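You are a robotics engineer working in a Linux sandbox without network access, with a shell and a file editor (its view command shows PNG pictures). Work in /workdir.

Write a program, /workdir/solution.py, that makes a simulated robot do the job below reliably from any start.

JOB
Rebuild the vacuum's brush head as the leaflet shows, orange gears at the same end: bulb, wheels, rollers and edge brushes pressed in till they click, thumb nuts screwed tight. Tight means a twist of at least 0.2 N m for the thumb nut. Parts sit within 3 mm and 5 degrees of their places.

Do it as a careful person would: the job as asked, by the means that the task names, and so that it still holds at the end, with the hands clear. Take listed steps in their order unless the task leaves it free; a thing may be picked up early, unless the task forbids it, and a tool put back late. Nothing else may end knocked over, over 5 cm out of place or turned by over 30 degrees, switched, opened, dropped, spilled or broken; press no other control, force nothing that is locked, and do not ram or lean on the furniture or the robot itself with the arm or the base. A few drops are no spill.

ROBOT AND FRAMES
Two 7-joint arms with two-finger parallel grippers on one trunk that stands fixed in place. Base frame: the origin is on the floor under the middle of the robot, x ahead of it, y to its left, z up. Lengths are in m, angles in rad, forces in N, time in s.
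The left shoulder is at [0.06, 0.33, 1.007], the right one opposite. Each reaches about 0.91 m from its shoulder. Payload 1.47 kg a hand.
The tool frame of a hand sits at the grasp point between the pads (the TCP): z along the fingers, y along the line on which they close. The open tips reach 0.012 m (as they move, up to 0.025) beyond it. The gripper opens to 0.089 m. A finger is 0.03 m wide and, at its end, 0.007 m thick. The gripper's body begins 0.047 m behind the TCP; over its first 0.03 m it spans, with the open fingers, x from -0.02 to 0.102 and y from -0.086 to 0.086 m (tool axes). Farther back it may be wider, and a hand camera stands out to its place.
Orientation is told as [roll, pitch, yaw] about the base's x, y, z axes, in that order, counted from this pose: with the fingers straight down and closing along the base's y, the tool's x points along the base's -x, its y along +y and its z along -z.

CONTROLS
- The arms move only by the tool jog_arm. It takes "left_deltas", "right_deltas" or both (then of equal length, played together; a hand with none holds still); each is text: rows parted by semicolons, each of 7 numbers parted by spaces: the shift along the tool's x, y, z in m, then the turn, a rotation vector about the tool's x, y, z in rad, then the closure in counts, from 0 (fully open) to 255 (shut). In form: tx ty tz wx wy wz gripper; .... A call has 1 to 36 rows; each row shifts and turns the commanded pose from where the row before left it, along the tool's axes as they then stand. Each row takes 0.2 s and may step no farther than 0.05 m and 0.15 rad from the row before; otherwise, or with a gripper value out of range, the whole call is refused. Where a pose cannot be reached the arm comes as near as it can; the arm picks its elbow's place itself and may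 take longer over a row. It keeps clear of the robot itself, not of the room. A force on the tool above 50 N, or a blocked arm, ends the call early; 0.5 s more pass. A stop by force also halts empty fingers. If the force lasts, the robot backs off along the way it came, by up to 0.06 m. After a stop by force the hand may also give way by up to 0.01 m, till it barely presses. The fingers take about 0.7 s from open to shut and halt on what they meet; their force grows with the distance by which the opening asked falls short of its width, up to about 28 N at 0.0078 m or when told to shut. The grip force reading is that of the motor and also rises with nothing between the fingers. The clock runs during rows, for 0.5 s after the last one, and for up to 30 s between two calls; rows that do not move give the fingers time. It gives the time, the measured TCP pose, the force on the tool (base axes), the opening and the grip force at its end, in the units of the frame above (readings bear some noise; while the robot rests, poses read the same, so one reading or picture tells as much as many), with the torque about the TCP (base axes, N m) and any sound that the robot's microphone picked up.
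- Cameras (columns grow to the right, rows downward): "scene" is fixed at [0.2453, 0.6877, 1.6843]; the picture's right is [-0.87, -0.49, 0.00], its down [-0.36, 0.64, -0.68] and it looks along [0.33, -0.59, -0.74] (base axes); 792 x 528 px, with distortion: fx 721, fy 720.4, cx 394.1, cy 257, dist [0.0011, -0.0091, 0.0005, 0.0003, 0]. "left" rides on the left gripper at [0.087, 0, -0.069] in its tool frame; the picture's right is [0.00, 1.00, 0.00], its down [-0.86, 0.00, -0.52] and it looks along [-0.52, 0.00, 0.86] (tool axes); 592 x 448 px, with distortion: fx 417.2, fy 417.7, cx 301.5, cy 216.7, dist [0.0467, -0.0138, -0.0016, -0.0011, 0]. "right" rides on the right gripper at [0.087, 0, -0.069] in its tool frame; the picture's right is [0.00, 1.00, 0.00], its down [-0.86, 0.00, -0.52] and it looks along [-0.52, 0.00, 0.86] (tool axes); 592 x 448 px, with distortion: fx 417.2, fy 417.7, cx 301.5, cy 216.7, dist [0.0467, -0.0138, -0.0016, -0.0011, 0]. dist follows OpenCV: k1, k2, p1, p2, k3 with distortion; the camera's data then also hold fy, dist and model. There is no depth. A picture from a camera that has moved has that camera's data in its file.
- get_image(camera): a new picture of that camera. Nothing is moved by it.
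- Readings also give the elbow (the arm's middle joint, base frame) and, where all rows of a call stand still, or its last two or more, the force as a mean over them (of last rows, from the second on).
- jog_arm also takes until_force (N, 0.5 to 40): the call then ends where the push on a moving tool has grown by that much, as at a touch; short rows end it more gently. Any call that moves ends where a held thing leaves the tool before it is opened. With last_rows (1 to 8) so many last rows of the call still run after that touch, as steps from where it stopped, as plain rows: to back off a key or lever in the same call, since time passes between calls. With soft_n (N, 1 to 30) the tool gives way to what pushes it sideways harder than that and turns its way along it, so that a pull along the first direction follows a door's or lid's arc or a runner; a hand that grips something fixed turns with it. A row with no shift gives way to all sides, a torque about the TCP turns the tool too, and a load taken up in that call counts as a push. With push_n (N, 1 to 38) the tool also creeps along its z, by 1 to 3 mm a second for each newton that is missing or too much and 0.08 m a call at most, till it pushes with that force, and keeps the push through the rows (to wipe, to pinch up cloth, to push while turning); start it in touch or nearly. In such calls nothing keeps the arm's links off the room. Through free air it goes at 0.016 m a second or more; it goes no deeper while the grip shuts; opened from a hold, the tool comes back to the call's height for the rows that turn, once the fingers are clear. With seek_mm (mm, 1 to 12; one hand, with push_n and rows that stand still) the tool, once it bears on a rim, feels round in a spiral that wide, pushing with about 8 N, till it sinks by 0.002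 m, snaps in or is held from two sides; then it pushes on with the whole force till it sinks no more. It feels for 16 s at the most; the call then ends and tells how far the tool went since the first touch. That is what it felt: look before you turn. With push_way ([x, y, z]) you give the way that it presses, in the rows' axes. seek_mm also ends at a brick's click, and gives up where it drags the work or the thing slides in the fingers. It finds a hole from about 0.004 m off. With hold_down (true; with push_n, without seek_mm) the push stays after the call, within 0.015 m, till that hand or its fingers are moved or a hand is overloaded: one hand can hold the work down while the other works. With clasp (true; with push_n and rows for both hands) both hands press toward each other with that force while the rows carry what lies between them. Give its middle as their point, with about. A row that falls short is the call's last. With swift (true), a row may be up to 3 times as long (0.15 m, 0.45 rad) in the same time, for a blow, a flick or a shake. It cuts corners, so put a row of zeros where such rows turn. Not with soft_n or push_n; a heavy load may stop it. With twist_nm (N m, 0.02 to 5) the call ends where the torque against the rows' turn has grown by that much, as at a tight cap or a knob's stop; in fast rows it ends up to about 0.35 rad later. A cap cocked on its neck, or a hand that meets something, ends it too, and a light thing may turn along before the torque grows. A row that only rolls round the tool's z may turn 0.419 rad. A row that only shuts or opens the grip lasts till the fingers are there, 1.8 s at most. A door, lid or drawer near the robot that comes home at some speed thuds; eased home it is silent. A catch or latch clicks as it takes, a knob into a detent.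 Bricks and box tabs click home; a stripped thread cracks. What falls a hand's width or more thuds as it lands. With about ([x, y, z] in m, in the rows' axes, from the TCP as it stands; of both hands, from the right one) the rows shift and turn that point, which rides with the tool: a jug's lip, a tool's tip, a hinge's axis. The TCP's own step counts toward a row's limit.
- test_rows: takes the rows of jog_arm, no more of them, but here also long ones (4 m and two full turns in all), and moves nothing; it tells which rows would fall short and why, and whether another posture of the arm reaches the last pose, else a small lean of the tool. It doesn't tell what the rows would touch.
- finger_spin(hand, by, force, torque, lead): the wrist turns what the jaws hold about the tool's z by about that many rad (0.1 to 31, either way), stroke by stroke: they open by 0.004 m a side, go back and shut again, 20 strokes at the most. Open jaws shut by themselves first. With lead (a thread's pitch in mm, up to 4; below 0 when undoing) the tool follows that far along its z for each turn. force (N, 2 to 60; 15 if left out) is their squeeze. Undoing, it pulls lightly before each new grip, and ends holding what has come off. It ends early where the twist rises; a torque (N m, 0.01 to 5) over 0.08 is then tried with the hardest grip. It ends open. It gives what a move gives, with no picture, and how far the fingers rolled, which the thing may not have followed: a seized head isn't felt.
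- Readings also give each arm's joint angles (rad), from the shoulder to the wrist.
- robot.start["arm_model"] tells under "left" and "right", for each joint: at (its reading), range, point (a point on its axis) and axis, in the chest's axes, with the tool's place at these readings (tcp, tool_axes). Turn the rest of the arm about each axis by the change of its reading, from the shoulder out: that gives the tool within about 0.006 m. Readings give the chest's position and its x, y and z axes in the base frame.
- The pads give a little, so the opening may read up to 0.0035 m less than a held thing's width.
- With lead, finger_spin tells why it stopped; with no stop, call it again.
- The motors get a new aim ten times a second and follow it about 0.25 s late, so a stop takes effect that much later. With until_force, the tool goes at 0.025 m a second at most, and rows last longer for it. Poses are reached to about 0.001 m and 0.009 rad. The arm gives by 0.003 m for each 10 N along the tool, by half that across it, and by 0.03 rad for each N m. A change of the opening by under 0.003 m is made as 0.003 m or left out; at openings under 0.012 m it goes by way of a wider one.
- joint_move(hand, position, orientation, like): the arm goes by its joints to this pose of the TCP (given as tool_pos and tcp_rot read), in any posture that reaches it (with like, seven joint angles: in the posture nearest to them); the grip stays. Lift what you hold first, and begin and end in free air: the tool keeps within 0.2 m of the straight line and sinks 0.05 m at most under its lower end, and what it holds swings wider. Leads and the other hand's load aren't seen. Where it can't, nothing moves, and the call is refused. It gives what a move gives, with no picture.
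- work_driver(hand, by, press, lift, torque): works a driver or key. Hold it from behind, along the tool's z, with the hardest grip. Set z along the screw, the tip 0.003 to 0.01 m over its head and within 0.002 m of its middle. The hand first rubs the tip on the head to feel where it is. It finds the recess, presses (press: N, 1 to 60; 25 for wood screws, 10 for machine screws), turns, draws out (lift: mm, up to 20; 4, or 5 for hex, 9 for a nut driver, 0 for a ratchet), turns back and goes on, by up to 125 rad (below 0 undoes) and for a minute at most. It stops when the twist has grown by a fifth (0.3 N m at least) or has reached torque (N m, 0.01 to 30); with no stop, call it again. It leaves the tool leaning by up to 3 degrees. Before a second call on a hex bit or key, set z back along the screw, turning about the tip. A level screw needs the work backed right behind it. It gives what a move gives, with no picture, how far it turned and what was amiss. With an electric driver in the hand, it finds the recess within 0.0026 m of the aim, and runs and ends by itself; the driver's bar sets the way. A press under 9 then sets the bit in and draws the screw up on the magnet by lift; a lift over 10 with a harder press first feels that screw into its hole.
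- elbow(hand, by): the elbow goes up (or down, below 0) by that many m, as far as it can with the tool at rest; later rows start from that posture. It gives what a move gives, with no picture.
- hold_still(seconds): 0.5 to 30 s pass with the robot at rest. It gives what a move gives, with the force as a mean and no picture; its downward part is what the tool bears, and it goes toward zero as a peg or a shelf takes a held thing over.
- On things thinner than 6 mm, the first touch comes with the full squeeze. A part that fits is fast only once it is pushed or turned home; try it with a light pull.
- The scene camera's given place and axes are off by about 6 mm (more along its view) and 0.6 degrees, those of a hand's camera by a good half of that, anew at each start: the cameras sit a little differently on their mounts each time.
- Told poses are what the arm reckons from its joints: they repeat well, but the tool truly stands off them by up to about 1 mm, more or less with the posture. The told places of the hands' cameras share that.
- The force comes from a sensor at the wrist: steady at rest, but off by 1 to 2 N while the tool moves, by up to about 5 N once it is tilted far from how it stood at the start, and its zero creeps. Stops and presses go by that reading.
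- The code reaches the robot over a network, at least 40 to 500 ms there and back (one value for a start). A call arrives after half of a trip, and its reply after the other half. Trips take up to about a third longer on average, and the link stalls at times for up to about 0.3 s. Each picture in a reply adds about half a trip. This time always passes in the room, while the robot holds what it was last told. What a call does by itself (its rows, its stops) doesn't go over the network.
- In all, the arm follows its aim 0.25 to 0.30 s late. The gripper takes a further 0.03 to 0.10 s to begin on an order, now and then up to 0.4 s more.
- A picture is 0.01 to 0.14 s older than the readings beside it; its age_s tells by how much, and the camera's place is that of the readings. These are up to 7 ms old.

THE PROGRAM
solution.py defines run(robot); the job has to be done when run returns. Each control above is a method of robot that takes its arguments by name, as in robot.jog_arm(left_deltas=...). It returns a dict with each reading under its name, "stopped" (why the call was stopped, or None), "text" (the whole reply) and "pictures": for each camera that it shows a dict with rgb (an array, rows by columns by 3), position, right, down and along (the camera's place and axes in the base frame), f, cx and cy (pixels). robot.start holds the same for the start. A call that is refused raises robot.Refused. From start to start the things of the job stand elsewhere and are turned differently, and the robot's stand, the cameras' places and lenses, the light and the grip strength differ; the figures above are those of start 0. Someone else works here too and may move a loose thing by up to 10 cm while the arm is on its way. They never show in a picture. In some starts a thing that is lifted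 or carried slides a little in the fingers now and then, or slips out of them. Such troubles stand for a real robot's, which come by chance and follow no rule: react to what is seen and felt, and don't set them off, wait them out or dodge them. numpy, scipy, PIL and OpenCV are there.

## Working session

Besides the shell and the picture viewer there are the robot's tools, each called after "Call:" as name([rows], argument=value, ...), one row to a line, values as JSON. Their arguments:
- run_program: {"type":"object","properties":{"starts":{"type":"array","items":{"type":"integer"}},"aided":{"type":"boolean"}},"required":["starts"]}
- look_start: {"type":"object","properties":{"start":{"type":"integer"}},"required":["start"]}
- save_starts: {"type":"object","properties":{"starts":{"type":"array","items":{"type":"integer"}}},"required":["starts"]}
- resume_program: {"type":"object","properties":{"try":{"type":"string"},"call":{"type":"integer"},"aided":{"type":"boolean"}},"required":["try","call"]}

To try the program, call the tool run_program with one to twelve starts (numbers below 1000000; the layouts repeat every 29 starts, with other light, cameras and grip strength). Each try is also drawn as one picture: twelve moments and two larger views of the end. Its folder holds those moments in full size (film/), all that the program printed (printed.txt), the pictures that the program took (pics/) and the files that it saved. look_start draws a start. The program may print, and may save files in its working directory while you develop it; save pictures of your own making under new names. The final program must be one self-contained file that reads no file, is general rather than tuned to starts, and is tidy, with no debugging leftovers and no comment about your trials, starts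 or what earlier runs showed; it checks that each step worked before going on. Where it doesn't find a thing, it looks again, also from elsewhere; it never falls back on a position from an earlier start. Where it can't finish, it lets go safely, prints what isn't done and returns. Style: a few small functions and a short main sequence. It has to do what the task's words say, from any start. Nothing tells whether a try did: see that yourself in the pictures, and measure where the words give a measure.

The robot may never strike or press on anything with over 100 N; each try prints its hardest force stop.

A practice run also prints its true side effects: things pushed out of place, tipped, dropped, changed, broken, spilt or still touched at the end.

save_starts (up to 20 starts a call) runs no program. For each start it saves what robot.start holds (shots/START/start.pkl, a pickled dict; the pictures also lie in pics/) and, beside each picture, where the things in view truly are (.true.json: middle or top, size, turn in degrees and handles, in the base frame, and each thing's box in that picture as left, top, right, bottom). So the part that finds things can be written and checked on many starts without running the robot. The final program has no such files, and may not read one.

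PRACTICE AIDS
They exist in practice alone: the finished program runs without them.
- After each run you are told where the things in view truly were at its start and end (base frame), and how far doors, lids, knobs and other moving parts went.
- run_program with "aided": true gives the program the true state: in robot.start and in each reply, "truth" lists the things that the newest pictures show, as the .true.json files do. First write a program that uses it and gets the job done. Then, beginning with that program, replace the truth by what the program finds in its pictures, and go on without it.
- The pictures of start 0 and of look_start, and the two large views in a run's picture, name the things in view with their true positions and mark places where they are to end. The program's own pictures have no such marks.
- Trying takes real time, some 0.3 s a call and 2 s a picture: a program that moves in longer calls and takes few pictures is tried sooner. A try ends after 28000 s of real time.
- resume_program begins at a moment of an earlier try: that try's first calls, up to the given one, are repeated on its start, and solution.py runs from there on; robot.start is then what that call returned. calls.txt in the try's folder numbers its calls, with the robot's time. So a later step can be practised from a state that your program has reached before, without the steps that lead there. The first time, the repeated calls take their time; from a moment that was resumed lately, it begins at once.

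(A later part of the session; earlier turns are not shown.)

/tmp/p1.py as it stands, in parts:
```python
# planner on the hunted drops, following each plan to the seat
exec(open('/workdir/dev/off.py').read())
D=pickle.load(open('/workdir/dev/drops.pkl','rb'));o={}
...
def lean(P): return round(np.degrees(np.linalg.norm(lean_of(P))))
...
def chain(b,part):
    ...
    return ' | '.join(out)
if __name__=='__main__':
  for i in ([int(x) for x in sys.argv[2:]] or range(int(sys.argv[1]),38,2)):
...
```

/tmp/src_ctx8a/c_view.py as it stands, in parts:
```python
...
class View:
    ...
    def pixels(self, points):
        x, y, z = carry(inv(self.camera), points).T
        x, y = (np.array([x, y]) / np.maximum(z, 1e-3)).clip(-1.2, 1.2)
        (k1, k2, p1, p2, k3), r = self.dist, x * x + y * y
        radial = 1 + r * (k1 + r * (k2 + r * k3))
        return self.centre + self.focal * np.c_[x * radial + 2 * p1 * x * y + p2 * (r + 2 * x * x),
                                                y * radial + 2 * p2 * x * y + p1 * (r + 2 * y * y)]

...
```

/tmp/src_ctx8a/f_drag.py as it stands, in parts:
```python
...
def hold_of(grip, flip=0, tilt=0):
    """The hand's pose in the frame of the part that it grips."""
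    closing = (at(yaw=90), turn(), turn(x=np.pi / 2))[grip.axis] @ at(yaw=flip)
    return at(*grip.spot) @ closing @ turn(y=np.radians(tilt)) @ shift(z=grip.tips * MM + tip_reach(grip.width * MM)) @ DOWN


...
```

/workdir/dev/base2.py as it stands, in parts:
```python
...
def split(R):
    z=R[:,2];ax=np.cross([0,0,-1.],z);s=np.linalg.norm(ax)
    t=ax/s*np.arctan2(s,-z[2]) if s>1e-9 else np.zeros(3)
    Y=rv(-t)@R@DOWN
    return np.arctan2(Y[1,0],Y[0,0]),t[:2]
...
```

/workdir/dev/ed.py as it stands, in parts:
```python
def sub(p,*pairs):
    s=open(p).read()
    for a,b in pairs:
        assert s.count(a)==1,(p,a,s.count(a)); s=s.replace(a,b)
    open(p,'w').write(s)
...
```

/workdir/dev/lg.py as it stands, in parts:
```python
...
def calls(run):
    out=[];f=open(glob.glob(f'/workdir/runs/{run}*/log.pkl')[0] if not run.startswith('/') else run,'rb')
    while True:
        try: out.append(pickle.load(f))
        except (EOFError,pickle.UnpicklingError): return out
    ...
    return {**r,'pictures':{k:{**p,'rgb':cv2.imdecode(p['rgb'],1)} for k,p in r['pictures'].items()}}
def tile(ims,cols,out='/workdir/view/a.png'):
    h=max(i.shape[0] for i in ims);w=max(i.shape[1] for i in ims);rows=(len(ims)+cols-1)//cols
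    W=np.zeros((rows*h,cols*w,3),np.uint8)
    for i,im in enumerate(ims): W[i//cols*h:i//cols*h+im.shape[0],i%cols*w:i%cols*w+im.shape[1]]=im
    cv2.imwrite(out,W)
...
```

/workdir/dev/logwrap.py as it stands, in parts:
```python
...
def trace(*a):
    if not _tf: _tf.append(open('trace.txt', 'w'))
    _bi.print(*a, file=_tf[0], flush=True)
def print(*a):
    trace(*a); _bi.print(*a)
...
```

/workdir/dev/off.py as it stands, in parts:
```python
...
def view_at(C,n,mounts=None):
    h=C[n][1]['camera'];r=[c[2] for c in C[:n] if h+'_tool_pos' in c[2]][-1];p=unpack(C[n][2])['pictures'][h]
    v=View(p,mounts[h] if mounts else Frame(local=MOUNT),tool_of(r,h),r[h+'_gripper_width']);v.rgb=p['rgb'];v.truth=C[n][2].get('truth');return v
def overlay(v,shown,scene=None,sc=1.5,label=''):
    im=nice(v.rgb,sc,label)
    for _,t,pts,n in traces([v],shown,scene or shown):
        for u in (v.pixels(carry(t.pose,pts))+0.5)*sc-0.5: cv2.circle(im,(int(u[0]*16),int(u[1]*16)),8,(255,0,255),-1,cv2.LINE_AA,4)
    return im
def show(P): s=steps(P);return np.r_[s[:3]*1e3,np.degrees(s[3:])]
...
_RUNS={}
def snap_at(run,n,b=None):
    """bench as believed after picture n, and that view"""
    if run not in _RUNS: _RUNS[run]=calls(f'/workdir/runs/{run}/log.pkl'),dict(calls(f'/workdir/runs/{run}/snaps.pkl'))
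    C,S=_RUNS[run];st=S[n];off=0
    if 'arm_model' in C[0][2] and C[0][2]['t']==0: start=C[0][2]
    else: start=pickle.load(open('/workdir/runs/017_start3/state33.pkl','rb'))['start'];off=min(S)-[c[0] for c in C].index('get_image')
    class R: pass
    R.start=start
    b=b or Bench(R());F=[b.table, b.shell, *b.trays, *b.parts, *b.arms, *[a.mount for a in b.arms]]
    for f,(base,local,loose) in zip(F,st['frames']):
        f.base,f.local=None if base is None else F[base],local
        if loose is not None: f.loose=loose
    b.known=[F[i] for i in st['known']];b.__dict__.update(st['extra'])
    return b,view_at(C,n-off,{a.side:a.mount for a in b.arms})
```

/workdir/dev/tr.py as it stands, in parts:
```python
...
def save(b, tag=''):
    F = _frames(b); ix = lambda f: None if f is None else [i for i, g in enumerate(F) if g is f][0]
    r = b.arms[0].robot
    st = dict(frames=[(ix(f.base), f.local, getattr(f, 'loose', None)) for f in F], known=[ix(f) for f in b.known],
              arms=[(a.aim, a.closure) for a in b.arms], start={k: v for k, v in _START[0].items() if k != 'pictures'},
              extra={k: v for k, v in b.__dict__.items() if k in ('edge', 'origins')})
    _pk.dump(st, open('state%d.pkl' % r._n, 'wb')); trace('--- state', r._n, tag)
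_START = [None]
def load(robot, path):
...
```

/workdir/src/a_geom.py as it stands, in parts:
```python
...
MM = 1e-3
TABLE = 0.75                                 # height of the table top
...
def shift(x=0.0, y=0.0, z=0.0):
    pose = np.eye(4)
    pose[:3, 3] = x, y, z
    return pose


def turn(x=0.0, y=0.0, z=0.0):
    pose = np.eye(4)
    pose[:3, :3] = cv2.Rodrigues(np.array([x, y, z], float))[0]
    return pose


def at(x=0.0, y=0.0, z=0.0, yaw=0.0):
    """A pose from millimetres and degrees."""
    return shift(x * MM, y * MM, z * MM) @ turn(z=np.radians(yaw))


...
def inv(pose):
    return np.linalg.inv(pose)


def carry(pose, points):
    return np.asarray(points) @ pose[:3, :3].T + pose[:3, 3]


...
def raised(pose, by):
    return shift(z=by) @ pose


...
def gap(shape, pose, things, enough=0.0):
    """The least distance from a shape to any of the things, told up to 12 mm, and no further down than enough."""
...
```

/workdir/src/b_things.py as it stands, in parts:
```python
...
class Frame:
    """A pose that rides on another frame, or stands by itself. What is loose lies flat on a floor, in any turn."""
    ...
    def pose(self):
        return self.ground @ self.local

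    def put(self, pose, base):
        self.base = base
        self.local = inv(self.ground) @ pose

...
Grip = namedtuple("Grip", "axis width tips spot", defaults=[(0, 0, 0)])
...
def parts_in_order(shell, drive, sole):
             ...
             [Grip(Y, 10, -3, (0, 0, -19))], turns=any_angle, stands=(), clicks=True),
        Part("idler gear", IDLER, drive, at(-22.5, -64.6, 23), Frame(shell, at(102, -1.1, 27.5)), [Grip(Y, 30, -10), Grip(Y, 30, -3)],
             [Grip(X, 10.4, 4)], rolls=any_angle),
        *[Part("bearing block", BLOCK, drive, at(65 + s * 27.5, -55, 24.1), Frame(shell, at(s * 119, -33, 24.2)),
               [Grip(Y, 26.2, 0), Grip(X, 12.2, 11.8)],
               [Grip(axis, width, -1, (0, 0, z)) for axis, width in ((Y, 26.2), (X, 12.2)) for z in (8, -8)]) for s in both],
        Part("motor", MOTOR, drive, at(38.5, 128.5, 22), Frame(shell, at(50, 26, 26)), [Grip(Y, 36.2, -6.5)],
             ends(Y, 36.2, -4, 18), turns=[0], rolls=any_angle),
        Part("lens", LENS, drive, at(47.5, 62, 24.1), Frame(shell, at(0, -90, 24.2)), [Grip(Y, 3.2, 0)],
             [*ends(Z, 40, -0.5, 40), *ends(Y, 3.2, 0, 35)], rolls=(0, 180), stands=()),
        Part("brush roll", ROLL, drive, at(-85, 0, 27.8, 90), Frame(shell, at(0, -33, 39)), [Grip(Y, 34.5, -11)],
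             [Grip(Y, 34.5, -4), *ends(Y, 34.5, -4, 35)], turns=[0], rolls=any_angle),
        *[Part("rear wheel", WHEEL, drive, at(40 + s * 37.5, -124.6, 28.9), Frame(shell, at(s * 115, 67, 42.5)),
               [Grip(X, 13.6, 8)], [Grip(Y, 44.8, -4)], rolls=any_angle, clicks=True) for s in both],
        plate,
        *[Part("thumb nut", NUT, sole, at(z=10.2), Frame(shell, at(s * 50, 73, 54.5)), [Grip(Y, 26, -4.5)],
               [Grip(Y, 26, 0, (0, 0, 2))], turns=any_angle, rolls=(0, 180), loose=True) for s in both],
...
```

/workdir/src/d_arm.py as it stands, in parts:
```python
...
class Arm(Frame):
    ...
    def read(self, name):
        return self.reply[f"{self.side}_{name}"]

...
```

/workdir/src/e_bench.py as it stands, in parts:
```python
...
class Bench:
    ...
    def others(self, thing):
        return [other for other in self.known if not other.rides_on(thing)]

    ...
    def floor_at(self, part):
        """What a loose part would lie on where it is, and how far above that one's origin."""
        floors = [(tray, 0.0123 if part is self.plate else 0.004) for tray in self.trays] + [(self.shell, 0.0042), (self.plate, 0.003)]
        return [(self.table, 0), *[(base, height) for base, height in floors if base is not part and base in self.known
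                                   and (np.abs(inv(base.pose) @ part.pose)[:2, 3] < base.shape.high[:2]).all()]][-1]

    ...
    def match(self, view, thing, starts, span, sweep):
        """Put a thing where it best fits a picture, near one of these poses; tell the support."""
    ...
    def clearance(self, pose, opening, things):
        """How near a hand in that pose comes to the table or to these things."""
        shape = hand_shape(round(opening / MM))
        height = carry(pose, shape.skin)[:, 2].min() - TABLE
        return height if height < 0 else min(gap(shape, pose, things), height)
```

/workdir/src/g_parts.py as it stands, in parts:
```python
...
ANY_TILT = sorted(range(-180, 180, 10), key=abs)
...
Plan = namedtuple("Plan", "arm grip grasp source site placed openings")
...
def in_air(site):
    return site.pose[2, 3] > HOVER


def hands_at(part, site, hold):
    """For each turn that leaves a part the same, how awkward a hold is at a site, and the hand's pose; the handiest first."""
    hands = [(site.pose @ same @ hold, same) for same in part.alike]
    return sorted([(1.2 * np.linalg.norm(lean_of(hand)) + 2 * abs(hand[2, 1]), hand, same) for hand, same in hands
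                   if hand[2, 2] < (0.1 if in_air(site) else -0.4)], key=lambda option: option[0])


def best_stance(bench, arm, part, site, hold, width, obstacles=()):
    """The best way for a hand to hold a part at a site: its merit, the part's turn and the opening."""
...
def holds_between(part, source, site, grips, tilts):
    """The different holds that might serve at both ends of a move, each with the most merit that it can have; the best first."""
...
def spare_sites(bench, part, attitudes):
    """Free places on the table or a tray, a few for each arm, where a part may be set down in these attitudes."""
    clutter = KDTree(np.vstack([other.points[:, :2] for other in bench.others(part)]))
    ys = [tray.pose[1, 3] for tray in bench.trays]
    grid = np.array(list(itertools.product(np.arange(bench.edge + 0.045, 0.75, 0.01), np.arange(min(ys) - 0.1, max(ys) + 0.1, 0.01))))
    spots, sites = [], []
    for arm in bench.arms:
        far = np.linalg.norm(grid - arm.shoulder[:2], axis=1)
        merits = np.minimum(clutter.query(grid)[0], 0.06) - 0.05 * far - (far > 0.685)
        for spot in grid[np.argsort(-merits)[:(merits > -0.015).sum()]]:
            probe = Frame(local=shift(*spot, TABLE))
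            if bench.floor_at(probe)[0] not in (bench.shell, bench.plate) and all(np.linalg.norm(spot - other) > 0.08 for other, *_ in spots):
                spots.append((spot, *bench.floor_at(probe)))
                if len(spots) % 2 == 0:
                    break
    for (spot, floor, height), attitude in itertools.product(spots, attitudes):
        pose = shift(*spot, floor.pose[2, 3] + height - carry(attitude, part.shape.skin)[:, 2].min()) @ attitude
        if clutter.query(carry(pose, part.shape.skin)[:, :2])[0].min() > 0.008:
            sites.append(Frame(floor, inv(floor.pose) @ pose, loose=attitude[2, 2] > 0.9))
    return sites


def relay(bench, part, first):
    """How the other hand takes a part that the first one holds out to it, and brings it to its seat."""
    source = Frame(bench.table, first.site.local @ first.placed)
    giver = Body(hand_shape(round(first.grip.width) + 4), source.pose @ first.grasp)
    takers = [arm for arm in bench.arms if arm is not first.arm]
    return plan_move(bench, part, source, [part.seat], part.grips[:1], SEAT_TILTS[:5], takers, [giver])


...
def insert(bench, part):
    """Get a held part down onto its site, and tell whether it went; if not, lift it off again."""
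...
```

```bash
cd /workdir; cat > /tmp/p2.py <<'E'
# standard plans at each saved state of a run
exec(open('/tmp/p1.py').read().split("if __name__")[0])
import re
for run in sys.argv[1:]:
    txt=open(f'/workdir/runs/{run}/trace.txt').read().split('\n');S=dict(calls(f'/workdir/runs/{run}/snaps.pkl'));k=-1;seen=set()
    for j,l in enumerate(txt):
        if l.startswith('--- state'): name=l.split(None,3)[3]
        if 'next_move ===' in l:
            n=next(int(m.group(1)) for t in txt[j:] if (m:=re.match(r'  #(\d+) pic',t)))
            b,v=snap_at(run,n)
            cand=[p for p in b.parts if p.name==name and p.base is not p.seat.base and p.base not in b.arms]
            if not cand or (name,len(cand),cand[0].loose and round(cand[0].pose[2,2])) in seen: continue
            part=cand[0];seen.add((name,len(cand),part.loose and round(part.pose[2,2])))
            print(run[4:],'%.2f'%b.edge,name,chain(b,part),'   OLD',re.sub(r'.*=== ','',l)[len(name):130],flush=True)
E
export OMP_NUM_THREADS=1; (timeout 570 python3 /tmp/p2.py 018_start102 > /tmp/p2a.txt 2>&1 &) ; timeout 570 python3 /tmp/p2.py 018_start103 017_start3 > /tmp/p2b.txt 2>&1; cut -c1-230 /tmp/p2a.txt /tmp/p2b.txt
```

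```text
start102 0.48 circuit board SEAT l Y(6, -5, (0, 0, 0)) lean 0>0 open 16 0s    OLD  left (0, 6, -2, (0, 0, 0)) grasp [0.0, 0.0, 23.0, 0.0, 0.0, 0.0] open [0.022 0.022] 
start102 0.48 bulb SEAT l Y(14.2, -4.5, (0, 0, 0)) lean 0>0 open 16 1s    OLD  left (0, 14.2, -2, (0, 0, 0)) grasp [0.0, 0.0, 22.9, -0.0, -0.0, -100.0] open [0.03 0.03] 
start102 0.48 idler gear SEAT l Y(30, -3, (0, 0, 0)) lean 0>0 open 16 1s    OLD  left (0, 30, -5, (0, 0, 0)) grasp [0.0, 0.0, 19.3, 0.0, 0.0, 180.0] open [0.046 0.046] 
start102 0.48 bearing block SEAT l X(12.2, 11.8, (0, 0, 0)) lean 0>0 open 16 1s    OLD  left (90, 12.2, 11.8, (0, 0, 0)) grasp [0.0, 0.0, 36.7, -0.0, -0.0, -90.0] open [0.028 0.017] 
start102 0.48 bearing block SEAT l Y(26.2, 0, (0, 0, 0)) lean 0>0 open 16 0s    OLD  left (0, 26.2, 3, (0, 0, 0)) grasp [0.0, 0.0, 27.5, 0.0, 0.0, 0.0] open [0.042 0.042] 
start102 0.48 motor SEAT l Y(36.2, -6.5, (0, 0, 0)) lean 0>0 open 16 0s    OLD  left (0, 36.2, -5.5, (0, 0, 0)) grasp [0.0, 0.0, 18.4, 0.0, 0.0, 0.0] open [0.052 0.044] 
start102 0.48 lens STAND[ 0.53 -0.15] l Y(3.2, 0, (0, 0, 0)) lean 0>0 open 16 30s | STAND[ 0.53 -0.15] l Y(3.2, 0, (0, 0, 0)) lean 0>0 open 16 57s | STAND[ 0.53 -0.15] l Y(3.2, 0, (0, 0, 0)) lean 0>0 open 16 64s | STAND[ 0.53 -0.1
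start102 0.48 brush roll SEAT l Y(34.5, -11, (0, 0, 0)) lean 0>0 open 16 1s    OLD  left (0, 34.5, -6, (0, 0, 0)) grasp [0.0, 0.0, 18.0, 0.0, 0.0, 180.0] open [0.05 0.04] 
start102 0.48 rear wheel SEAT l X(13.6, 8, (0, 0, 0)) lean 0>0 open 16 0s    OLD  left (90, 13.6, 10, (0, 0, 0)) grasp [0.0, 0.0, 34.9, -0.0, -0.0, -90.0] open [0.03 0.03] 
start102 0.48 rear wheel SEAT l X(13.6, 8, (0, 0, 0)) lean 0>0 open 16 0s    OLD  left (90, 13.6, 10, (0, 0, 0)) grasp [0.0, 0.0, 34.9, -0.0, -0.0, -90.0] open [0.03 0.03] 
start102 0.48 sole plate SEAT r Y(11.2, 1.5, (0, 3, 3)) lean 0>0 open 16 0s    OLD  right (0, 11.2, 1.5, (0, 3, 3)) grasp [0.0, 3.0, 29.4, 0.0, 0.0, 0.0] open [0.027 0.019] 
start102 0.48 front roller SEAT r Y(16.4, -7, (0, 0, 0)) lean 0>0 open 16 0s    OLD  right (0, 16.4, -4, (0, 0, 0)) grasp [0.0, 0.0, 20.9, 0.0, 0.0, 0.0] open [0.032 0.032] 
start102 0.48 front roller SEAT r Y(16.4, -7, (0, 0, 0)) lean 0>0 open 16 0s    OLD  right (0, 16.4, -4, (0, 0, 0)) grasp [0.0, 0.0, 20.9, 0.0, 0.0, 180.0] open [0.032 0.032] 
start102 0.48 squeegee SEAT r Y(4, 1.5, (0, 0, 0)) lean 0>0 open 16 0s    OLD  right (0, 4, 1.5, (0, 0, 0)) grasp [0.0, 0.0, 26.5, 0.0, 0.0, 180.0] open [0.02 0.02] 
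start102 0.48 edge brush SEAT r Y(29.4, 1, (0, 0, 0)) lean 0>0 open 16 0s    OLD  right (0, 29.4, 1, (0, 0, 0)) grasp [0.0, 0.0, 25.3, 0.0, 0.0, 0.0] open [0.045 0.045] 
start102 0.48 edge brush SEAT r Y(29.4, 1, (0, 0, 0)) lean 0>0 open 16 0s    OLD  right (0, 29.4, 1, (0, 0, 0)) grasp [0.0, 0.0, 25.3, 0.0, 0.0, 180.0] open [0.045 0.045] 
start103 0.48 circuit board SEAT l Y(6, -5, (0, 0, 0)) lean 0>0 open 16 0s    OLD  left (0, 6, -2, (0, 0, 0)) grasp [0.0, 0.0, 23.0, 0.0, 0.0, 0.0] open [0.022 0.022] 
start103 0.48 circuit board SEAT l Y(6, -5, (0, 0, 0)) lean 0>0 open 16 0s    OLD  left (0, 6, -2, (0, 0, 0)) grasp [0.0, 0.0, 23.0, 0.0, 0.0, 0.0] open [0.022 0.022] 
start103 0.48 bulb SEAT l Y(14.2, -4.5, (0, 0, 0)) lean 0>0 open 16 1s    OLD  left (0, 14.2, -2, (0, 0, 0)) grasp [0.0, 0.0, 22.9, 0.0, 0.0, -80.0] open [0.03 0.03] 
start103 0.48 idler gear SEAT l Y(30, -3, (0, 0, 0)) lean 0>0 open 16 1s    OLD  left (0, 30, -5, (0, 0, 0)) grasp [0.0, 0.0, 19.3, 0.0, 0.0, 180.0] open [0.046 0.046] 
start103 0.48 bearing block SEAT l X(12.2, 11.8, (0, 0, 0)) lean 0>0 open 16 1s    OLD  left (90, 12.2, 11.8, (0, 0, 0)) grasp [0.0, 0.0, 36.7, -0.0, -0.0, -90.0] open [0.028 0.017] 
start103 0.48 bearing block SEAT l Y(26.2, 0, (0, 0, 0)) lean 0>0 open 16 0s    OLD  left (0, 26.2, 3, (0, 0, 0)) grasp [0.0, 0.0, 27.5, 0.0, 0.0, 0.0] open [0.042 0.042] 
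start103 0.48 motor SEAT l Y(36.2, -6.5, (0, 0, 0)) lean 0>0 open 16 0s    OLD  left (0, 36.2, -5.5, (0, 0, 0)) grasp [0.0, 0.0, 18.4, 0.0, 0.0, 0.0] open [0.052 0.044] 
start103 0.48 lens STAND[ 0.53 -0.14] l Y(3.2, 0, (0, 0, 0)) lean 0>0 open 16 38s | STAND[ 0.53 -0.14] l Y(3.2, 0, (0, 0, 0)) lean 0>0 open 16 58s | STAND[ 0.53 -0.14] l Y(3.2, 0, (0, 0, 0)) lean 0>0 open 16 60s | STAND[ 0.53 -0.1
start103 0.48 brush roll SEAT l Y(34.5, -11, (0, 0, 0)) lean 0>0 open 16 1s    OLD  left (0, 34.5, -6, (0, 0, 0)) grasp [0.0, 0.0, 18.0, 0.0, 0.0, 180.0] open [0.05 0.04] 
start103 0.48 rear wheel SEAT l X(13.6, 8, (0, 0, 0)) lean 0>0 open 16 0s    OLD  left (90, 13.6, 10, (0, 0, 0)) grasp [0.0, 0.0, 34.9, -0.0, -0.0, -90.0] open [0.03 0.03] 
start103 0.48 rear wheel SEAT l X(13.6, 8, (0, 0, 0)) lean 0>0 open 16 0s    OLD  left (90, 13.6, 10, (0, 0, 0)) grasp [0.0, 0.0, 34.9, -0.0, -0.0, -90.0] open [0.03 0.03] 
start103 0.48 sole plate SEAT r Y(11.2, 1.5, (0, 3, 3)) lean 1>0 open 16 0s    OLD  right (0, 11.2, 1.5, (0, 3, 3)) grasp [0.0, 3.0, 29.4, 0.0, 0.0, 0.0] open [0.027 0.019] 
start103 0.48 front roller SEAT r Y(16.4, -7, (0, 0, 0)) lean 0>0 open 16 0s    OLD  right (0, 16.4, -4, (0, 0, 0)) grasp [0.0, 0.0, 20.9, 0.0, 0.0, 0.0] open [0.032 0.032] 
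start103 0.48 front roller SEAT r Y(16.4, -7, (0, 0, 0)) lean 0>0 open 16 0s    OLD  right (0, 16.4, -4, (0, 0, 0)) grasp [0.0, 0.0, 20.9, 0.0, 0.0, 180.0] open [0.032 0.032] 
start103 0.48 squeegee SEAT r Y(4, 1.5, (0, 0, 0)) lean 0>0 open 16 0s    OLD  right (0, 4, 1.5, (0, 0, 0)) grasp [0.0, 0.0, 26.5, 0.0, 0.0, 180.0] open [0.02 0.02] 
start103 0.48 edge brush SEAT r Y(29.4, 1, (0, 0, 0)) lean 0>0 open 16 0s    OLD  right (0, 29.4, 1, (0, 0, 0)) grasp [0.0, 0.0, 25.3, 0.0, 0.0, 180.0] open [0.045 0.045] 
start103 0.48 edge brush STAND[0.53 0.24] r Y(29.4, 1, (0, 0, 0)) lean 10>65 open 16 1s | SEAT l Y(29.4, 1, (0, 0, 0)) lean 0>0 open 16 0s    OLD  right (0, 29.4, 1, (0, 0, 0)) grasp [25.3, 0.0, 0.0, 0.0, 90.0, 0.0] open [0.045 0.
start103 0.48 edge brush SEAT r Y(29.4, 1, (0, 0, 0)) lean 0>0 open 16 0s    OLD  right (0, 29.4, 1, (0, 0, 0)) grasp [0.0, 0.0, 25.3, 0.0, 0.0, 0.0] open [0.045 0.045] 
start3 0.53 sole plate SEAT r Y(11.2, 1.5, (0, 3, 3)) lean 0>0 open 16 0s    OLD  right (0, 11.2, 1.5, (0, 3, 3)) grasp [0.0, 3.0, 29.4, 0.0, 0.0, 0.0] open [0.027 0.027] 
start3 0.53 front roller SEAT r Y(16.4, -7, (0, 0, 0)) lean 0>0 open 16 0s    OLD  right (0, 16.4, -4, (0, 0, 0)) grasp [0.0, 0.0, 20.9, 0.0, 0.0, 0.0] open [0.032 0.032] 
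start3 0.53 front roller SEAT r Y(16.4, -7, (0, 0, 0)) lean 0>0 open 5 1s    OLD  right (0, 16.4, -4, (0, 0, 0)) grasp [0.0, 0.0, 20.9, 0.0, 0.0, 180.0] open [0.021 0.032] 
start3 0.53 squeegee SEAT r Y(4, 1.5, (0, 0, 0)) lean 0>0 open 16 0s    OLD  right (0, 4, 1.5, (0, 0, 0)) grasp [0.0, 0.0, 26.5, 0.0, 0.0, 180.0] open [0.02 0.02] 
start3 0.53 edge brush SEAT r Y(29.4, 1, (0, 0, 0)) lean 50>40 open 16 0s    OLD  right (0, 29.4, 1, (0, 0, 0)) grasp [-23.8, 0.0, 8.7, -103.2, 0.0, 147.4] open [0.034 0.045] SPARE [35.0, -15.0, 14.5, 
start3 0.53 edge brush SEAT r Y(29.4, 1, (0, 0, 0)) lean 0>0 open 16 0s    OLD  right (0, 29.4, 1, (0, 0, 0)) grasp [0.0, 0.0, 25.3, 0.0, 0.0, 180.0] open [0.045 0.045] 
start3 0.53 edge brush STAND[0.58 0.24] l Y(29.4, 1, (0, 0, 0)) lean 40>35 open 16 1s | SEAT l Y(29.4, 1, (0, 0, 0)) lean 0>0 open 16 0s    OLD  right (0, 29.4, 1, (0, 0, 0)) grasp [23.8, 0.0, 8.7, 0.0, 70.0, 0.0] open [0.045 0.04
start3 0.53 edge brush SEAT r Y(29.4, 1, (0, 0, 0)) lean 0>0 open 16 0s    OLD  right (0, 29.4, 1, (0, 0, 0)) grasp [0.0, 0.0, 25.3, 0.0, 0.0, 0.0] open [0.045 0.045] 
```

```bash
cd /workdir; grep -n '"lens"' /tmp/src_ctx6a/b_things.py /tmp/src_ctx7a/b_things.py | cut -c1-250; grep -h "=== lens" runs/018*/trace.txt | cut -c1-200
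cat > /tmp/p3.py <<'E'
exec(open('/tmp/p1.py').read().split("if __name__")[0])
import re
run='018_start102'
txt=open(f'/workdir/runs/{run}/trace.txt').read().split('\n')
j=[j for j,l in enumerate(txt) if '=== lens' in l][0];n=next(int(m.group(1)) for t in txt[j:] if (m:=re.match(r'  #(\d+) pic',t)))
b,v=snap_at(run,n);part=b.parts[6]
for tips in 0,1,2,3,4,5,6,7,8:
  for x in 0,22,30:
    h=part.seat.pose@hold_of(Grip(Y,3.2,tips,(x,0,0)))
    print(tips,x,[round(1e3*b.clearance(raised(h,.002),.0032+2*m,b.others(part)),1) for m in (.008,.004,.0025)],end=' | ')
  print()
E
python3 /tmp/p3.py
```

```text
/tmp/src_ctx6a/b_things.py:51:        "lens": (0.3, -0.7), "brush roll": (0.36, -0.44), "rear wheel": (0.06, -0.03), "sole plate": (0.11, -0.11),
/tmp/src_ctx6a/b_things.py:110:        Part("lens", LENS, drive, at(47.5, 62, 24.1), Frame(shell, at(0, -90, 24.2)), [Grip(0, 3.2, 4)]),
/tmp/src_ctx7a/b_things.py:51:        "lens": (0.3, -0.7), "brush roll": (0.36, -0.44), "rear wheel": (0.06, -0.03), "sole plate": (0.11, -0.11),
/tmp/src_ctx7a/b_things.py:110:        Part("lens", LENS, drive, at(47.5, 62, 24.1), Frame(shell, at(0, -90, 24.2)), [Grip(0, 3.2, 4)]),
    next_move === lens left (0, 3.2, 4, (0, 0, 0)) grasp [0.0, 0.0, 29.0, 0.0, 0.0, 0.0] open [0.019 0.008] 
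    next_move === lens left (0, 3.2, 4, (0, 0, 0)) grasp [0.0, 0.0, 29.0, 0.0, 0.0, 0.0] open [0.019 0.008] 
    next_move === lens left (0, 3.2, 4, (0, 0, 0)) grasp [0.0, 0.0, 29.0, 0.0, 0.0, 0.0] open [0.019 0.008] 
    next_move === lens left (0, 3.2, 4, (0, 0, 0)) grasp [0.0, 0.0, 29.0, 0.0, 0.0, 180.0] open [0.019 0.008] 
    next_move === lens left (0, 3.2, 4, (0, 0, 0)) grasp [0.0, 0.0, 29.0, 0.0, 0.0, 0.0] open [0.019 0.008] 
    next_move === lens left (0, 3.2, 4, (0, 0, 0)) grasp [0.0, 0.0, 29.0, 0.0, 0.0, 0.0] open [0.019 0.008] 
    next_move === lens left (0, 3.2, 4, (0, 0, 0)) grasp [0.0, 0.0, 29.0, 0.0, 0.0, 0.0] open [0.019 0.008] 
    next_move === lens left (0, 3.2, 4, (0, 0, 0)) grasp [0.0, 0.0, 29.0, 0.0, 0.0, 0.0] open [0.019 0.008] 
    next_move === lens left (0, 3.2, 4, (0, 0, 0)) grasp [0.0, 0.0, 29.0, 0.0, 0.0, 0.0] open [0.019 0.008] 
    next_move === lens left (0, 3.2, 4, (0, 0, 0)) grasp [0.0, 0.0, 29.0, 0.0, 0.0, 0.0] open [0.019 0.008] 
    next_move === lens left (0, 3.2, 4, (0, 0, 0)) grasp [0.0, 0.0, 29.0, 0.0, 0.0, 0.0] open [0.019 0.008] 
    next_move === lens left (0, 3.2, 4, (0, 0, 0)) grasp [0.0, 0.0, 29.0, 0.0, 0.0, 0.0] open [0.019 0.008] 
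    next_move === lens left (0, 3.2, 4, (0, 0, 0)) grasp [0.0, 0.0, 29.0, 0.0, 0.0, 0.0] open [0.019 0.008] 
    next_move === lens left (0, 3.2, 4, (0, 0, 0)) grasp [0.0, 0.0, 29.0, 0.0, 0.0, 0.0] open [0.019 0.008] 
0 0 [np.float64(-2.7), np.float64(-0.1), np.float64(0.3)] | 0 22 [np.float64(1.7), np.float64(4.0), np.float64(5.2)] | 0 30 [np.float64(4.4), np.float64(1.0), np.float64(0.9)] | 
1 0 [np.float64(-2.4), np.float64(0.7), np.float64(1.2)] | 1 22 [np.float64(2.0), np.float64(4.4), np.float64(5.5)] | 1 30 [np.float64(4.4), np.float64(1.0), np.float64(0.9)] | 
2 0 [np.float64(-2.6), np.float64(1.3), np.float64(2.1)] | 2 22 [np.float64(2.5), np.float64(4.8), np.float64(6.0)] | 2 30 [np.float64(4.4), np.float64(1.0), np.float64(0.9)] | 
3 0 [np.float64(-2.7), np.float64(1.3), np.float64(2.8)] | 3 22 [np.float64(3.0), np.float64(5.2), np.float64(6.3)] | 3 30 [np.float64(4.4), np.float64(1.0), np.float64(0.9)] | 
4 0 [np.float64(-2.5), np.float64(1.4), np.float64(2.9)] | 4 22 [np.float64(3.7), np.float64(5.8), np.float64(6.7)] | 4 30 [np.float64(4.4), np.float64(1.0), np.float64(0.9)] | 
5 0 [np.float64(-2.2), np.float64(1.6), np.float64(3.0)] | 5 22 [np.float64(4.3), np.float64(6.2), np.float64(7.3)] | 5 30 [np.float64(4.4), np.float64(1.0), np.float64(0.9)] | 
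6 0 [np.float64(-1.6), np.float64(1.9), np.float64(3.3)] | 6 22 [np.float64(4.8), np.float64(6.7), np.float64(7.7)] | 6 30 [np.float64(4.4), np.float64(1.0), np.float64(0.9)] | 
7 0 [np.float64(-1.0), np.float64(2.3), np.float64(3.7)] | 7 22 [np.float64(5.3), np.float64(7.2), np.float64(8.1)] | 7 30 [np.float64(4.4), np.float64(1.0), np.float64(0.9)] | 
8 0 [np.float64(-0.3), np.float64(2.8), np.float64(4.1)] | 8 22 [np.float64(5.8), np.float64(7.7), np.float64(8.6)] | 8 30 [np.float64(4.4), np.float64(1.0), np.float64(0.9)] | 
```

```bash
cd /workdir; cat > /tmp/e2.py <<'E'
import sys; sys.path.insert(0,'/workdir/dev')
from ed import *
sub('src/b_things.py',('[Grip(Y, 3.2, 0)],','[Grip(Y, 3.2, 3)],'))
sub('src/g_parts.py',('''    for (spot, floor, height), attitude in itertools.product(spots, attitudes):
''','''    spots.sort(key=lambda spot: np.linalg.norm(spot[0] - part.pose[:2, 3]))
    for (spot, floor, height), attitude in itertools.product(spots, attitudes):
'''))
E
python3 /tmp/e2.py; cat > /tmp/p4.py <<'E'
exec(open('/tmp/p1.py').read().split("if __name__")[0])
def case(i):
    d=D[i];b,v=snap_at(d['run'],d['pics'][-1]);part=b.parts[d['k']];part.loose=False
    for q in b.parts[:d['k']]:
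        if q not in b.known: b.known.append(q)
        q.put(q.seat.pose,q.seat.base);q.loose=False
    part.put(max((o[i][1]@s for s in part.alike),key=lambda q:q[2,2]-abs(q[2,1])),b.table);part.put(part.pose,b.floor_at(part)[0])
    b.known=[q for q in b.known if q not in b.parts or gap(part.shape,part.pose,[q])>-0.001]+[part]
    return b,part
if __name__=='__main__' and len(sys.argv)>1:
  b,part=case(int(sys.argv[1]));print(show(part.pose),b.edge,show(b.shell.pose))
  source=Frame(part.base,part.local);yaws=[at(yaw=y) for y in range(0,360,45)]
  meetings=[Frame(b.table,shift(b.edge+.08,0,.2)@y) for y in yaws]
  k=0
  for most,grip,hold in holds_between(part,source,meetings[0],part.odd_grips,ANY_TILT):
    for arm in b.arms:
        take=best_stance(b,arm,part,source,hold,grip.width*MM)
        if take:
            res=[]
            for site in meetings:
                give=best_stance(b,arm,part,site,hold,grip.width*MM)
                if not give: res.append('-');continue
                plan=Plan(arm,grip,take[1]@hold,source,site,give[1]@inv(take[1]),(take[2],give[2]))
                res.append('OK' if relay(b,part,plan) else 'g')
            print(arm.side,tuple(grip),lean(source.pose@take[1]@hold),'%.2f'%most,res,flush=True);k+=1
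    if k>24: break
E
export OMP_NUM_THREADS=1; timeout 300 python3 /tmp/p4.py 12
```

```text
[602.52 249.84 764.21  69.92  13.35  23.89] 0.48188079119506966 [576.1   60.3  749.     0.02   0.07 -89.25]
left (2, 40, -0.5, (40, 0, 0)) 30 -5.39 ['OK', 'OK', 'OK', 'OK', 'OK', 'OK', 'OK', 'OK']
```

```bash
cd /workdir; export OMP_NUM_THREADS=1; (timeout 570 python3 /tmp/p1.py 0 > /tmp/p1a.txt 2>&1 &) ; timeout 570 python3 /tmp/p1.py 1 > /tmp/p1b.txt 2>&1; sleep 5; cat /tmp/p1a.txt /tmp/p1b.txt | sort -n | cut -c1-260; python3 - <<'E'
import pickle
o={}
for r in '121','137': o.update(pickle.load(open(f'/tmp/h1_{r}.pkl','rb')))
print({i:round(float(v[0]),2) for i,v in sorted(o.items()) if v[0]<0.25})
E
```

```text
1 thumb nut sole plate edge 0.48  SEAT r Y(26, -4.5, (0, 0, 0)) lean 0>0 open 16 1s
2 front roller table edge 0.48  NONE 3s
4 squeegee sole plate edge 0.48  AIR r Z(21, -0.9, (42, 0, 0)) lean 13>90 open 16 0s | SEAT l Y(4, 1.5, (0, 0, 0)) lean 0>0 open 16
5 edge brush table edge 0.48  NONE 2s
6 circuit board drive tray edge 0.48  AIR l X(60, -1.5, (0, 0, -8)) lean 0>80 open 8 1s | SEAT r Y(6, -5, (0, 0, 0)) lean 0>0 open 16
8 idler gear shell edge 0.48  NONE 9s
10 bearing block drive tray edge 0.48  STAND[ 0.53 -0.15] l X(12.2, 11.8, (0, 0, 0)) lean 60>30 open 16 1s | SEAT l Y(26.2, 0, (0, 0, 0)) lean 0>0 open 16 0s
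11 motor table edge 0.48  SEAT l Y(36.2, -6.5, (0, 0, 0)) lean 5>0 open 16 0s
12 lens drive tray edge 0.48  AIR l Z(40, -0.5, (40, 0, 0)) lean 30>90 open 16 1s | SEAT r Y(3.2, 3, (0, 0, 0)) lean 0>0 open 5
13 brush roll shell edge 0.48 (overlap) SEAT l Y(34.5, -11, (0, 0, 0)) lean 9>0 open 16 1s
14 rear wheel shell edge 0.48 (overlap) NONE 9s
15 rear wheel shell edge 0.48 (overlap) STAND[ 0.61 -0.16] l Y(44.8, -4, (0, 0, 0)) lean 41>30 open 16 6s | SEAT r X(13.6, 8, (0, 0, 0)) lean 0>20 open 16 0s
16 sole plate sole tray edge 0.48 (overlap) NONE 0s
17 circuit board shell edge 0.48  NONE 3s
19 idler gear drive tray edge 0.48  SEAT l Y(30, -3, (0, 0, 0)) lean 37>30 open 16 1s
21 motor drive tray edge 0.48  STAND[0.72 0.17] l Y(36.2, -4, (18, 0, 0)) lean 12>0 open 8 3s | SEAT l Y(36.2, -6.5, (0, 0, 0)) lean 0>0 open 16 0s
23 brush roll drive tray edge 0.48  SEAT l Y(34.5, -11, (0, 0, 0)) lean 1>0 open 16 1s
25 rear wheel shell edge 0.48  SEAT l X(13.6, 8, (0, 0, 0)) lean 6>0 open 16 0s
27 circuit board shell edge 0.48  NONE 3s
29 idler gear shell edge 0.48  STAND[0.73 0.22] l X(10.4, 4, (0, 0, 0)) lean 8>0 open 15 8s | SEAT l Y(30, -3, (0, 0, 0)) lean 0>0 open 16 0s
31 bearing block shell edge 0.48  LAY[0.73 0.22] l Y(26.2, 0, (0, 0, 0)) lean 2>2 open 16 1s | LAY[0.73 0.22] l Y(26.2, 0, (0, 0, 0)) lean 2>2 open 16 1s | LAY[0.73 0.22] l Y(26.2, 0, (0, 0, 0)) lean 2>2 open 16 1s | LAY[0.73 0.22] l Y(26.2, 0, (0, 0, 0)) lean
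33 lens drive tray edge 0.48  AIR l Z(40, -0.5, (40, 0, 0)) lean 9>90 open 16 1s | SEAT r Y(3.2, 3, (0, 0, 0)) lean 0>0 open 16
35 rear wheel table edge 0.48  SEAT l X(13.6, 8, (0, 0, 0)) lean 1>0 open 16 0s
37 sole plate shell edge 0.48  SEAT l Y(11.2, 1.5, (0, 3, 3)) lean 7>0 open 16 0s
{3: 0.15, 7: 0.22, 9: 0.15, 32: 0.11, 34: 0.22}
```

```bash
cd /workdir; cat /tmp/p1a.txt | tail -9 | cut -c1-200; pgrep -af p1.py; cat > /tmp/v1.py <<'E'
exec(open('/tmp/p4.py').read().split("if __name__=='__main__' and")[0])
ims=[]
for i in map(int,sys.argv[1:]):
    b,part=case(i);d=D[i];C=_RUNS[d['run']][0];v=view_at(C,d['pics'][1],{a.side:a.mount for a in b.arms})
    u=v.pixels([part.pose[:3,3]])[0];sc=1.5 if part.shape.radius<0.06 else 0.7
    im=cv2.getRectSubPix(overlay(v,[part],b.known,sc),(360,330),tuple(map(float,u*sc)));cv2.putText(im,'%d %s'%(i,part.name),(2,14),0,0.5,(0,255,255),1);ims.append(im)
    print(i,part.name,show(part.local),getattr(part.base,'name','table'),'gap %.1f'%(1e3*gap(part.shape,part.pose,b.others(part))))
ims+=[ims[0]*0]*(-len(ims)%3)
cv2.imwrite('/workdir/view/a.png',np.vstack([np.hstack(ims[k:k+3]) for k in range(0,len(ims),3)]))
E
OMP_NUM_THREADS=1 python3 /tmp/v1.py 2 5 8 14 16 17 27 31 18 && echo ok
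```

```text
2 front roller table edge 0.48  NONE 3s
4 squeegee sole plate edge 0.48  AIR r Z(21, -0.9, (42, 0, 0)) lean 13>90 open 16 0s | SEAT l Y(4, 1.5, (0, 0, 0)) lean 0>0 open 16
6 circuit board drive tray edge 0.48  AIR l X(60, -1.5, (0, 0, -8)) lean 0>80 open 8 1s | SEAT r Y(6, -5, (0, 0, 0)) lean 0>0 open 16
8 idler gear shell edge 0.48  NONE 9s
10 bearing block drive tray edge 0.48  STAND[ 0.53 -0.15] l X(12.2, 11.8, (0, 0, 0)) lean 60>30 open 16 1s | SEAT l Y(26.2, 0, (0, 0, 0)) lean 0>0 open 16 0s
12 lens drive tray edge 0.48  AIR l Z(40, -0.5, (40, 0, 0)) lean 30>90 open 16 1s | SEAT r Y(3.2, 3, (0, 0, 0)) lean 0>0 open 5
14 rear wheel shell edge 0.48 (overlap) NONE 9s
16 sole plate sole tray edge 0.48 (overlap) NONE 0s
7128 timeout 570 python3 /tmp/p1.py 0
2 front roller [ 516.99 -250.31    8.22    0.03    0.1    -7.68] table gap 4.4
5 edge brush [ 539.54 -248.47   11.8   105.87   -7.09   89.29] table gap 1.5
8 idler gear [ 68.39 -75.64  16.63 -48.71  42.64  89.04] shell gap -0.0
14 rear wheel [ 63.06   1.92  25.71 -23.93 -36.99 -82.43] shell gap -0.5
16 sole plate [-145.43   -7.49   43.93   -6.   -170.94   13.23] sole tray gap -1.9
17 circuit board [ 30.81  70.14  35.35 -11.16  55.01 -41.26] shell gap -0.2
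27 circuit board [-73.64 -39.71   7.32  27.33 114.6  111.52] shell gap -0.1
31 bearing block [-93.8  -36.36  20.56 144.48  -1.48 102.7 ] shell gap -0.6
18 bulb [-91.74 -26.66  11.9  128.78   2.13 121.19] shell gap -0.0
ok
```

View /workdir/view/a.png

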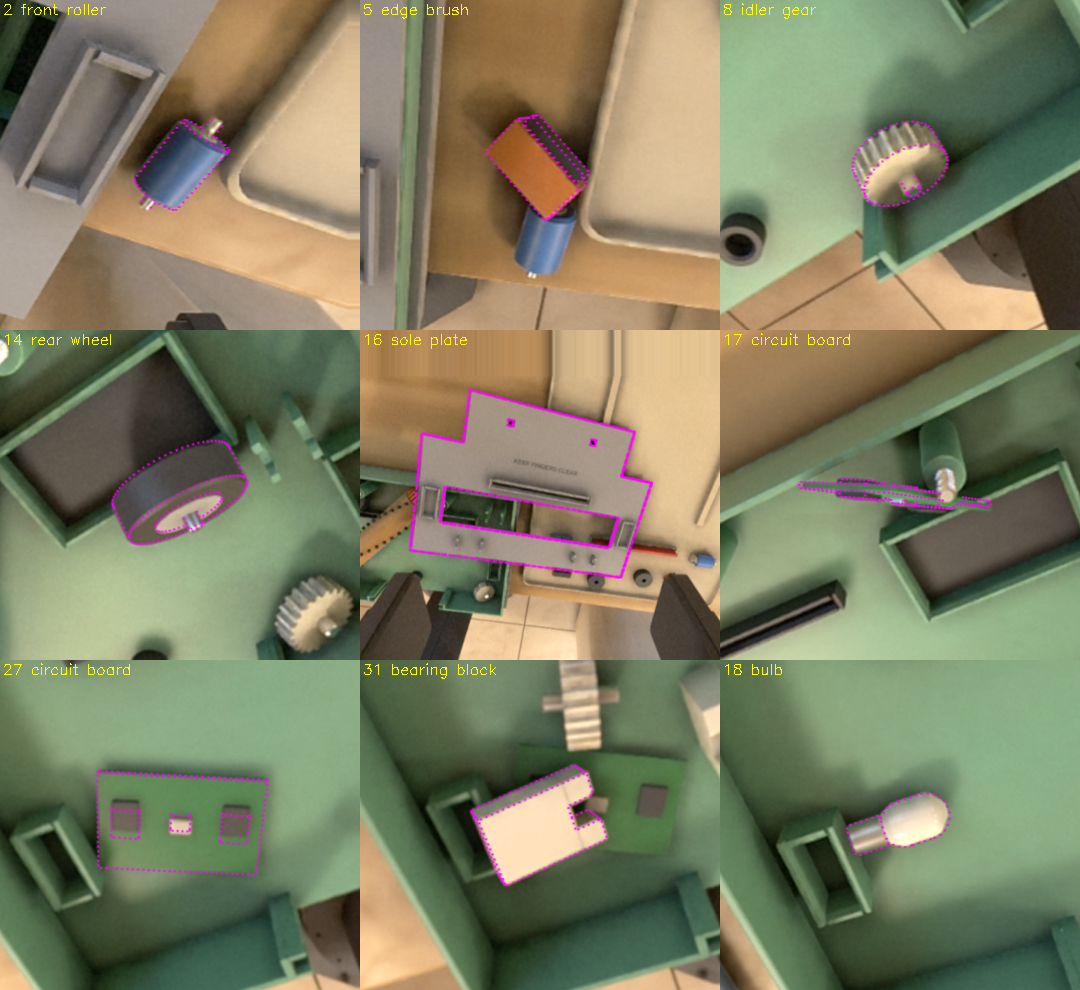

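```bash
cd /workdir; pkill -f p1.py; cat > /tmp/p5.py <<'E'
exec(open('/tmp/p4.py').read().split("if __name__=='__main__' and")[0])
b,part=case(int(sys.argv[1]));print(show(part.pose),'up',part.pose[2,:3],b.edge)
if len(sys.argv)>2:
    part.put(shift(.53,-.15,TABLE-carry(turn(*eval(sys.argv[2])),part.shape.skin)[:,2].min())@turn(*eval(sys.argv[2])),b.table)
source=Frame(part.base,part.local);yaws=[at(yaw=y) for y in range(0,360,45)]
sites=spare_sites(b,part,[y@s for y in yaws for s in part.stands]) if part.stands else [Frame(b.table,shift(b.edge+.08,0,.2)@y) for y in yaws]
t0=time.time();H=holds_between(part,source,sites[0],part.odd_grips,ANY_TILT);print(len(H),len(sites),time.time()-t0)
for most,grip,hold in H[:30]:
    for arm in b.arms:
        t0=time.time();take=best_stance(b,arm,part,source,hold,grip.width*MM)
        res=[]
        if take:
            for site in sites[:8]:
                give=best_stance(b,arm,part,site,hold,grip.width*MM)
                if not give: res.append('-');continue
                plan=Plan(arm,grip,take[1]@hold,source,site,give[1]@inv(take[1]),(take[2],give[2]))
                res.append('OK' if not in_air(site) or relay(b,part,plan) else 'g')
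        h=hands_at(part,source,hold)[0][1]
        if arm.side=='left' or take: print(arm.side,tuple(grip),lean(h),'%.2f'%most,'room %.1f'%(1e3*b.clearance(raised(h,.002),grip.width*MM+.005,b.others(part))),' '.join(res),'%.1fs'%(time.time()-t0),flush=True)
E
export OMP_NUM_THREADS=1; (timeout 100 python3 /tmp/p5.py 18 > /tmp/o1.txt 2>&1 &); timeout 100 python3 /tmp/p5.py 31 > /tmp/o2.txt 2>&1;  timeout 100 python3 /tmp/p5.py 27 > /tmp/o3.txt 2>&1; sleep 60; head -24 /tmp/o1.txt /tmp/o2.txt /tmp/o3.txt
```

```text
==> /tmp/o1.txt <==
[547.97 150.43 763.12  72.17 -70.14  64.07] up [ 1.    0.06 -0.06] 0.47927298919058137
42 8 0.12746334075927734
left (1, 14.2, -4.5, (0, 0, 0)) 63 -2.07 room -48.6  0.1s
left (1, 14.2, -4.5, (0, 0, 0)) 63 -2.07 room -2.1  0.0s
left (1, 14.2, -4.5, (0, 0, 0)) 54 -2.07 room -2.0  0.0s
left (1, 14.2, -4.5, (0, 0, 0)) 54 -2.07 room -29.3  0.0s
left (1, 14.2, -4.5, (0, 0, 0)) 44 -2.07 room -1.2  0.0s
left (1, 14.2, -4.5, (0, 0, 0)) 44 -2.07 room -8.8  0.0s
left (1, 14.2, -4.5, (0, 0, 0)) 34 -2.07 room -3.7  0.0s
left (1, 14.2, -4.5, (0, 0, 0)) 34 -2.07 room -0.4  0.0s
left (1, 14.2, -4.5, (0, 0, 0)) 24 -2.08 room 0.8 g g g g g g g g 8.8s
right (1, 14.2, -4.5, (0, 0, 0)) 24 -2.08 room 0.8 g g g g g g g g 7.3s
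left (1, 14.2, -4.5, (0, 0, 0)) 24 -2.08 room 0.8 g g g g g g g g 10.0s
right (1, 14.2, -4.5, (0, 0, 0)) 24 -2.08 room 0.8 g g g g g g g g 9.3s
left (1, 14.2, -4.5, (0, 0, 0)) 14 -2.08 room 2.2 g g g g g g g g 9.6s
right (1, 14.2, -4.5, (0, 0, 0)) 14 -2.08 room 2.2 g g g g g g g g 9.7s

==> /tmp/o2.txt <==
[541.79 154.   770.72  82.32 -82.94  56.54] up [ 0.94  0.03 -0.33] 0.48395361468598475
12 32 0.11436319351196289
left (1, 26.2, 0, (0, 0, 0)) 59 -2.35 room -29.8  0.1s
left (1, 26.2, 0, (0, 0, 0)) 59 -2.35 room 1.5 - - - - - - - - 0.0s
right (1, 26.2, 0, (0, 0, 0)) 59 -2.35 room 1.5 - - - - - - - - 0.1s
left (1, 26.2, 0, (0, 0, 0)) 49 -2.35 room 6.3 - - - - - - - - 0.0s
right (1, 26.2, 0, (0, 0, 0)) 49 -2.35 room 6.3 - - - - - - - - 0.0s
left (1, 26.2, 0, (0, 0, 0)) 49 -2.35 room -9.3  0.0s
left (1, 26.2, -1, (0, 0, 8)) 59 -2.95 room 1.8 - - - - - - - - 0.1s
right (1, 26.2, -1, (0, 0, 8)) 59 -2.95 room 1.8 - - - - - - - - 0.1s
left (1, 26.2, -1, (0, 0, 8)) 59 -2.95 room -32.9  0.0s
left (1, 26.2, -1, (0, 0, -8)) 59 -2.95 room 2.1 - - - - - - - - 0.0s
right (1, 26.2, -1, (0, 0, -8)) 59 -2.95 room 2.1 - - - - - - - - 0.0s
left (1, 26.2, -1, (0, 0, -8)) 59 -2.95 room -27.7  0.0s
left (1, 26.2, -1, (0, 0, 8)) 49 -2.95 room 3.8 - - - - - - - - 0.1s
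right (1, 26.2, -1, (0, 0, 8)) 49 -2.95 room 3.8 - - - - - - - - 0.1s
left (1, 26.2, -1, (0, 0, 8)) 49 -2.95 room -12.6  0.0s
left (1, 26.2, -1, (0, 0, -8)) 49 -2.95 room 8.8 - - - - - - - - 0.0s
right (1, 26.2, -1, (0, 0, -8)) 49 -2.95 room 8.8 - - - - - - - - 0.0s
left (1, 26.2, -1, (0, 0, -8)) 49 -2.95 room -7.3  0.0s

==> /tmp/o3.txt <==
[538.36 133.84 757.51  81.41  50.68  49.95] up [ 0.01  1.   -0.03] 0.48395361468598475
66 8 0.053679704666137695
left (0, 60, -1.5, (0, 0, -8)) 62 -2.24 room -1.6  0.1s
left (0, 60, -1.5, (0, 0, -8)) 62 -2.24 room -49.3  0.0s
left (0, 60, -1.5, (0, 0, -8)) 52 -2.24 room -5.2  0.0s
left (0, 60, -1.5, (0, 0, -8)) 52 -2.24 room -29.8  0.0s
left (0, 60, -1.5, (0, 0, -8)) 42 -2.24 room -5.2  0.0s
left (0, 60, -1.5, (0, 0, -8)) 42 -2.24 room -9.2  0.0s
left (0, 60, -1.5, (0, 0, -8)) 32 -2.24 room -4.8  0.0s
left (0, 60, -1.5, (0, 0, -8)) 32 -2.24 room -22.5  0.0s
left (0, 60, -1.5, (0, 0, -8)) 22 -2.24 room -4.3  0.0s
left (0, 60, -1.5, (0, 0, -8)) 22 -2.24 room -11.9  0.0s
left (0, 60, -1.5, (0, 0, -8)) 12 -2.24 room -3.5  0.0s
left (0, 60, -1.5, (0, 0, -8)) 12 -2.24 room -3.5  0.0s
left (0, 60, -1.5, (0, 0, -8)) 2 -2.25 room -3.5  0.0s
left (0, 60, -1.5, (0, 0, -8)) 2 -2.25 room -3.5  0.0s
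left (2, 37.4, -1.5, (29, 0, 0)) 2 -4.29 room -3.2  0.1s
left (2, 37.4, -1.5, (29, 0, 0)) 2 -4.29 room -3.2  0.0s
left (2, 37.4, -1.5, (-29, 0, 0)) 2 -4.29 room -2.7  0.0s
left (2, 37.4, -1.5, (-29, 0, 0)) 2 -4.29 room -2.7  0.0s
left (2, 37.4, -1.5, (29, 0, 0)) 10 -4.45 room -3.2  0.0s
left (2, 37.4, -1.5, (29, 0, 0)) 10 -4.45 room -3.2  0.0s
left (2, 37.4, -1.5, (-29, 0, 0)) 10 -4.45 room -2.3  0.0s
left (2, 37.4, -1.5, (-29, 0, 0)) 10 -4.45 room -2.3  0.0s
```

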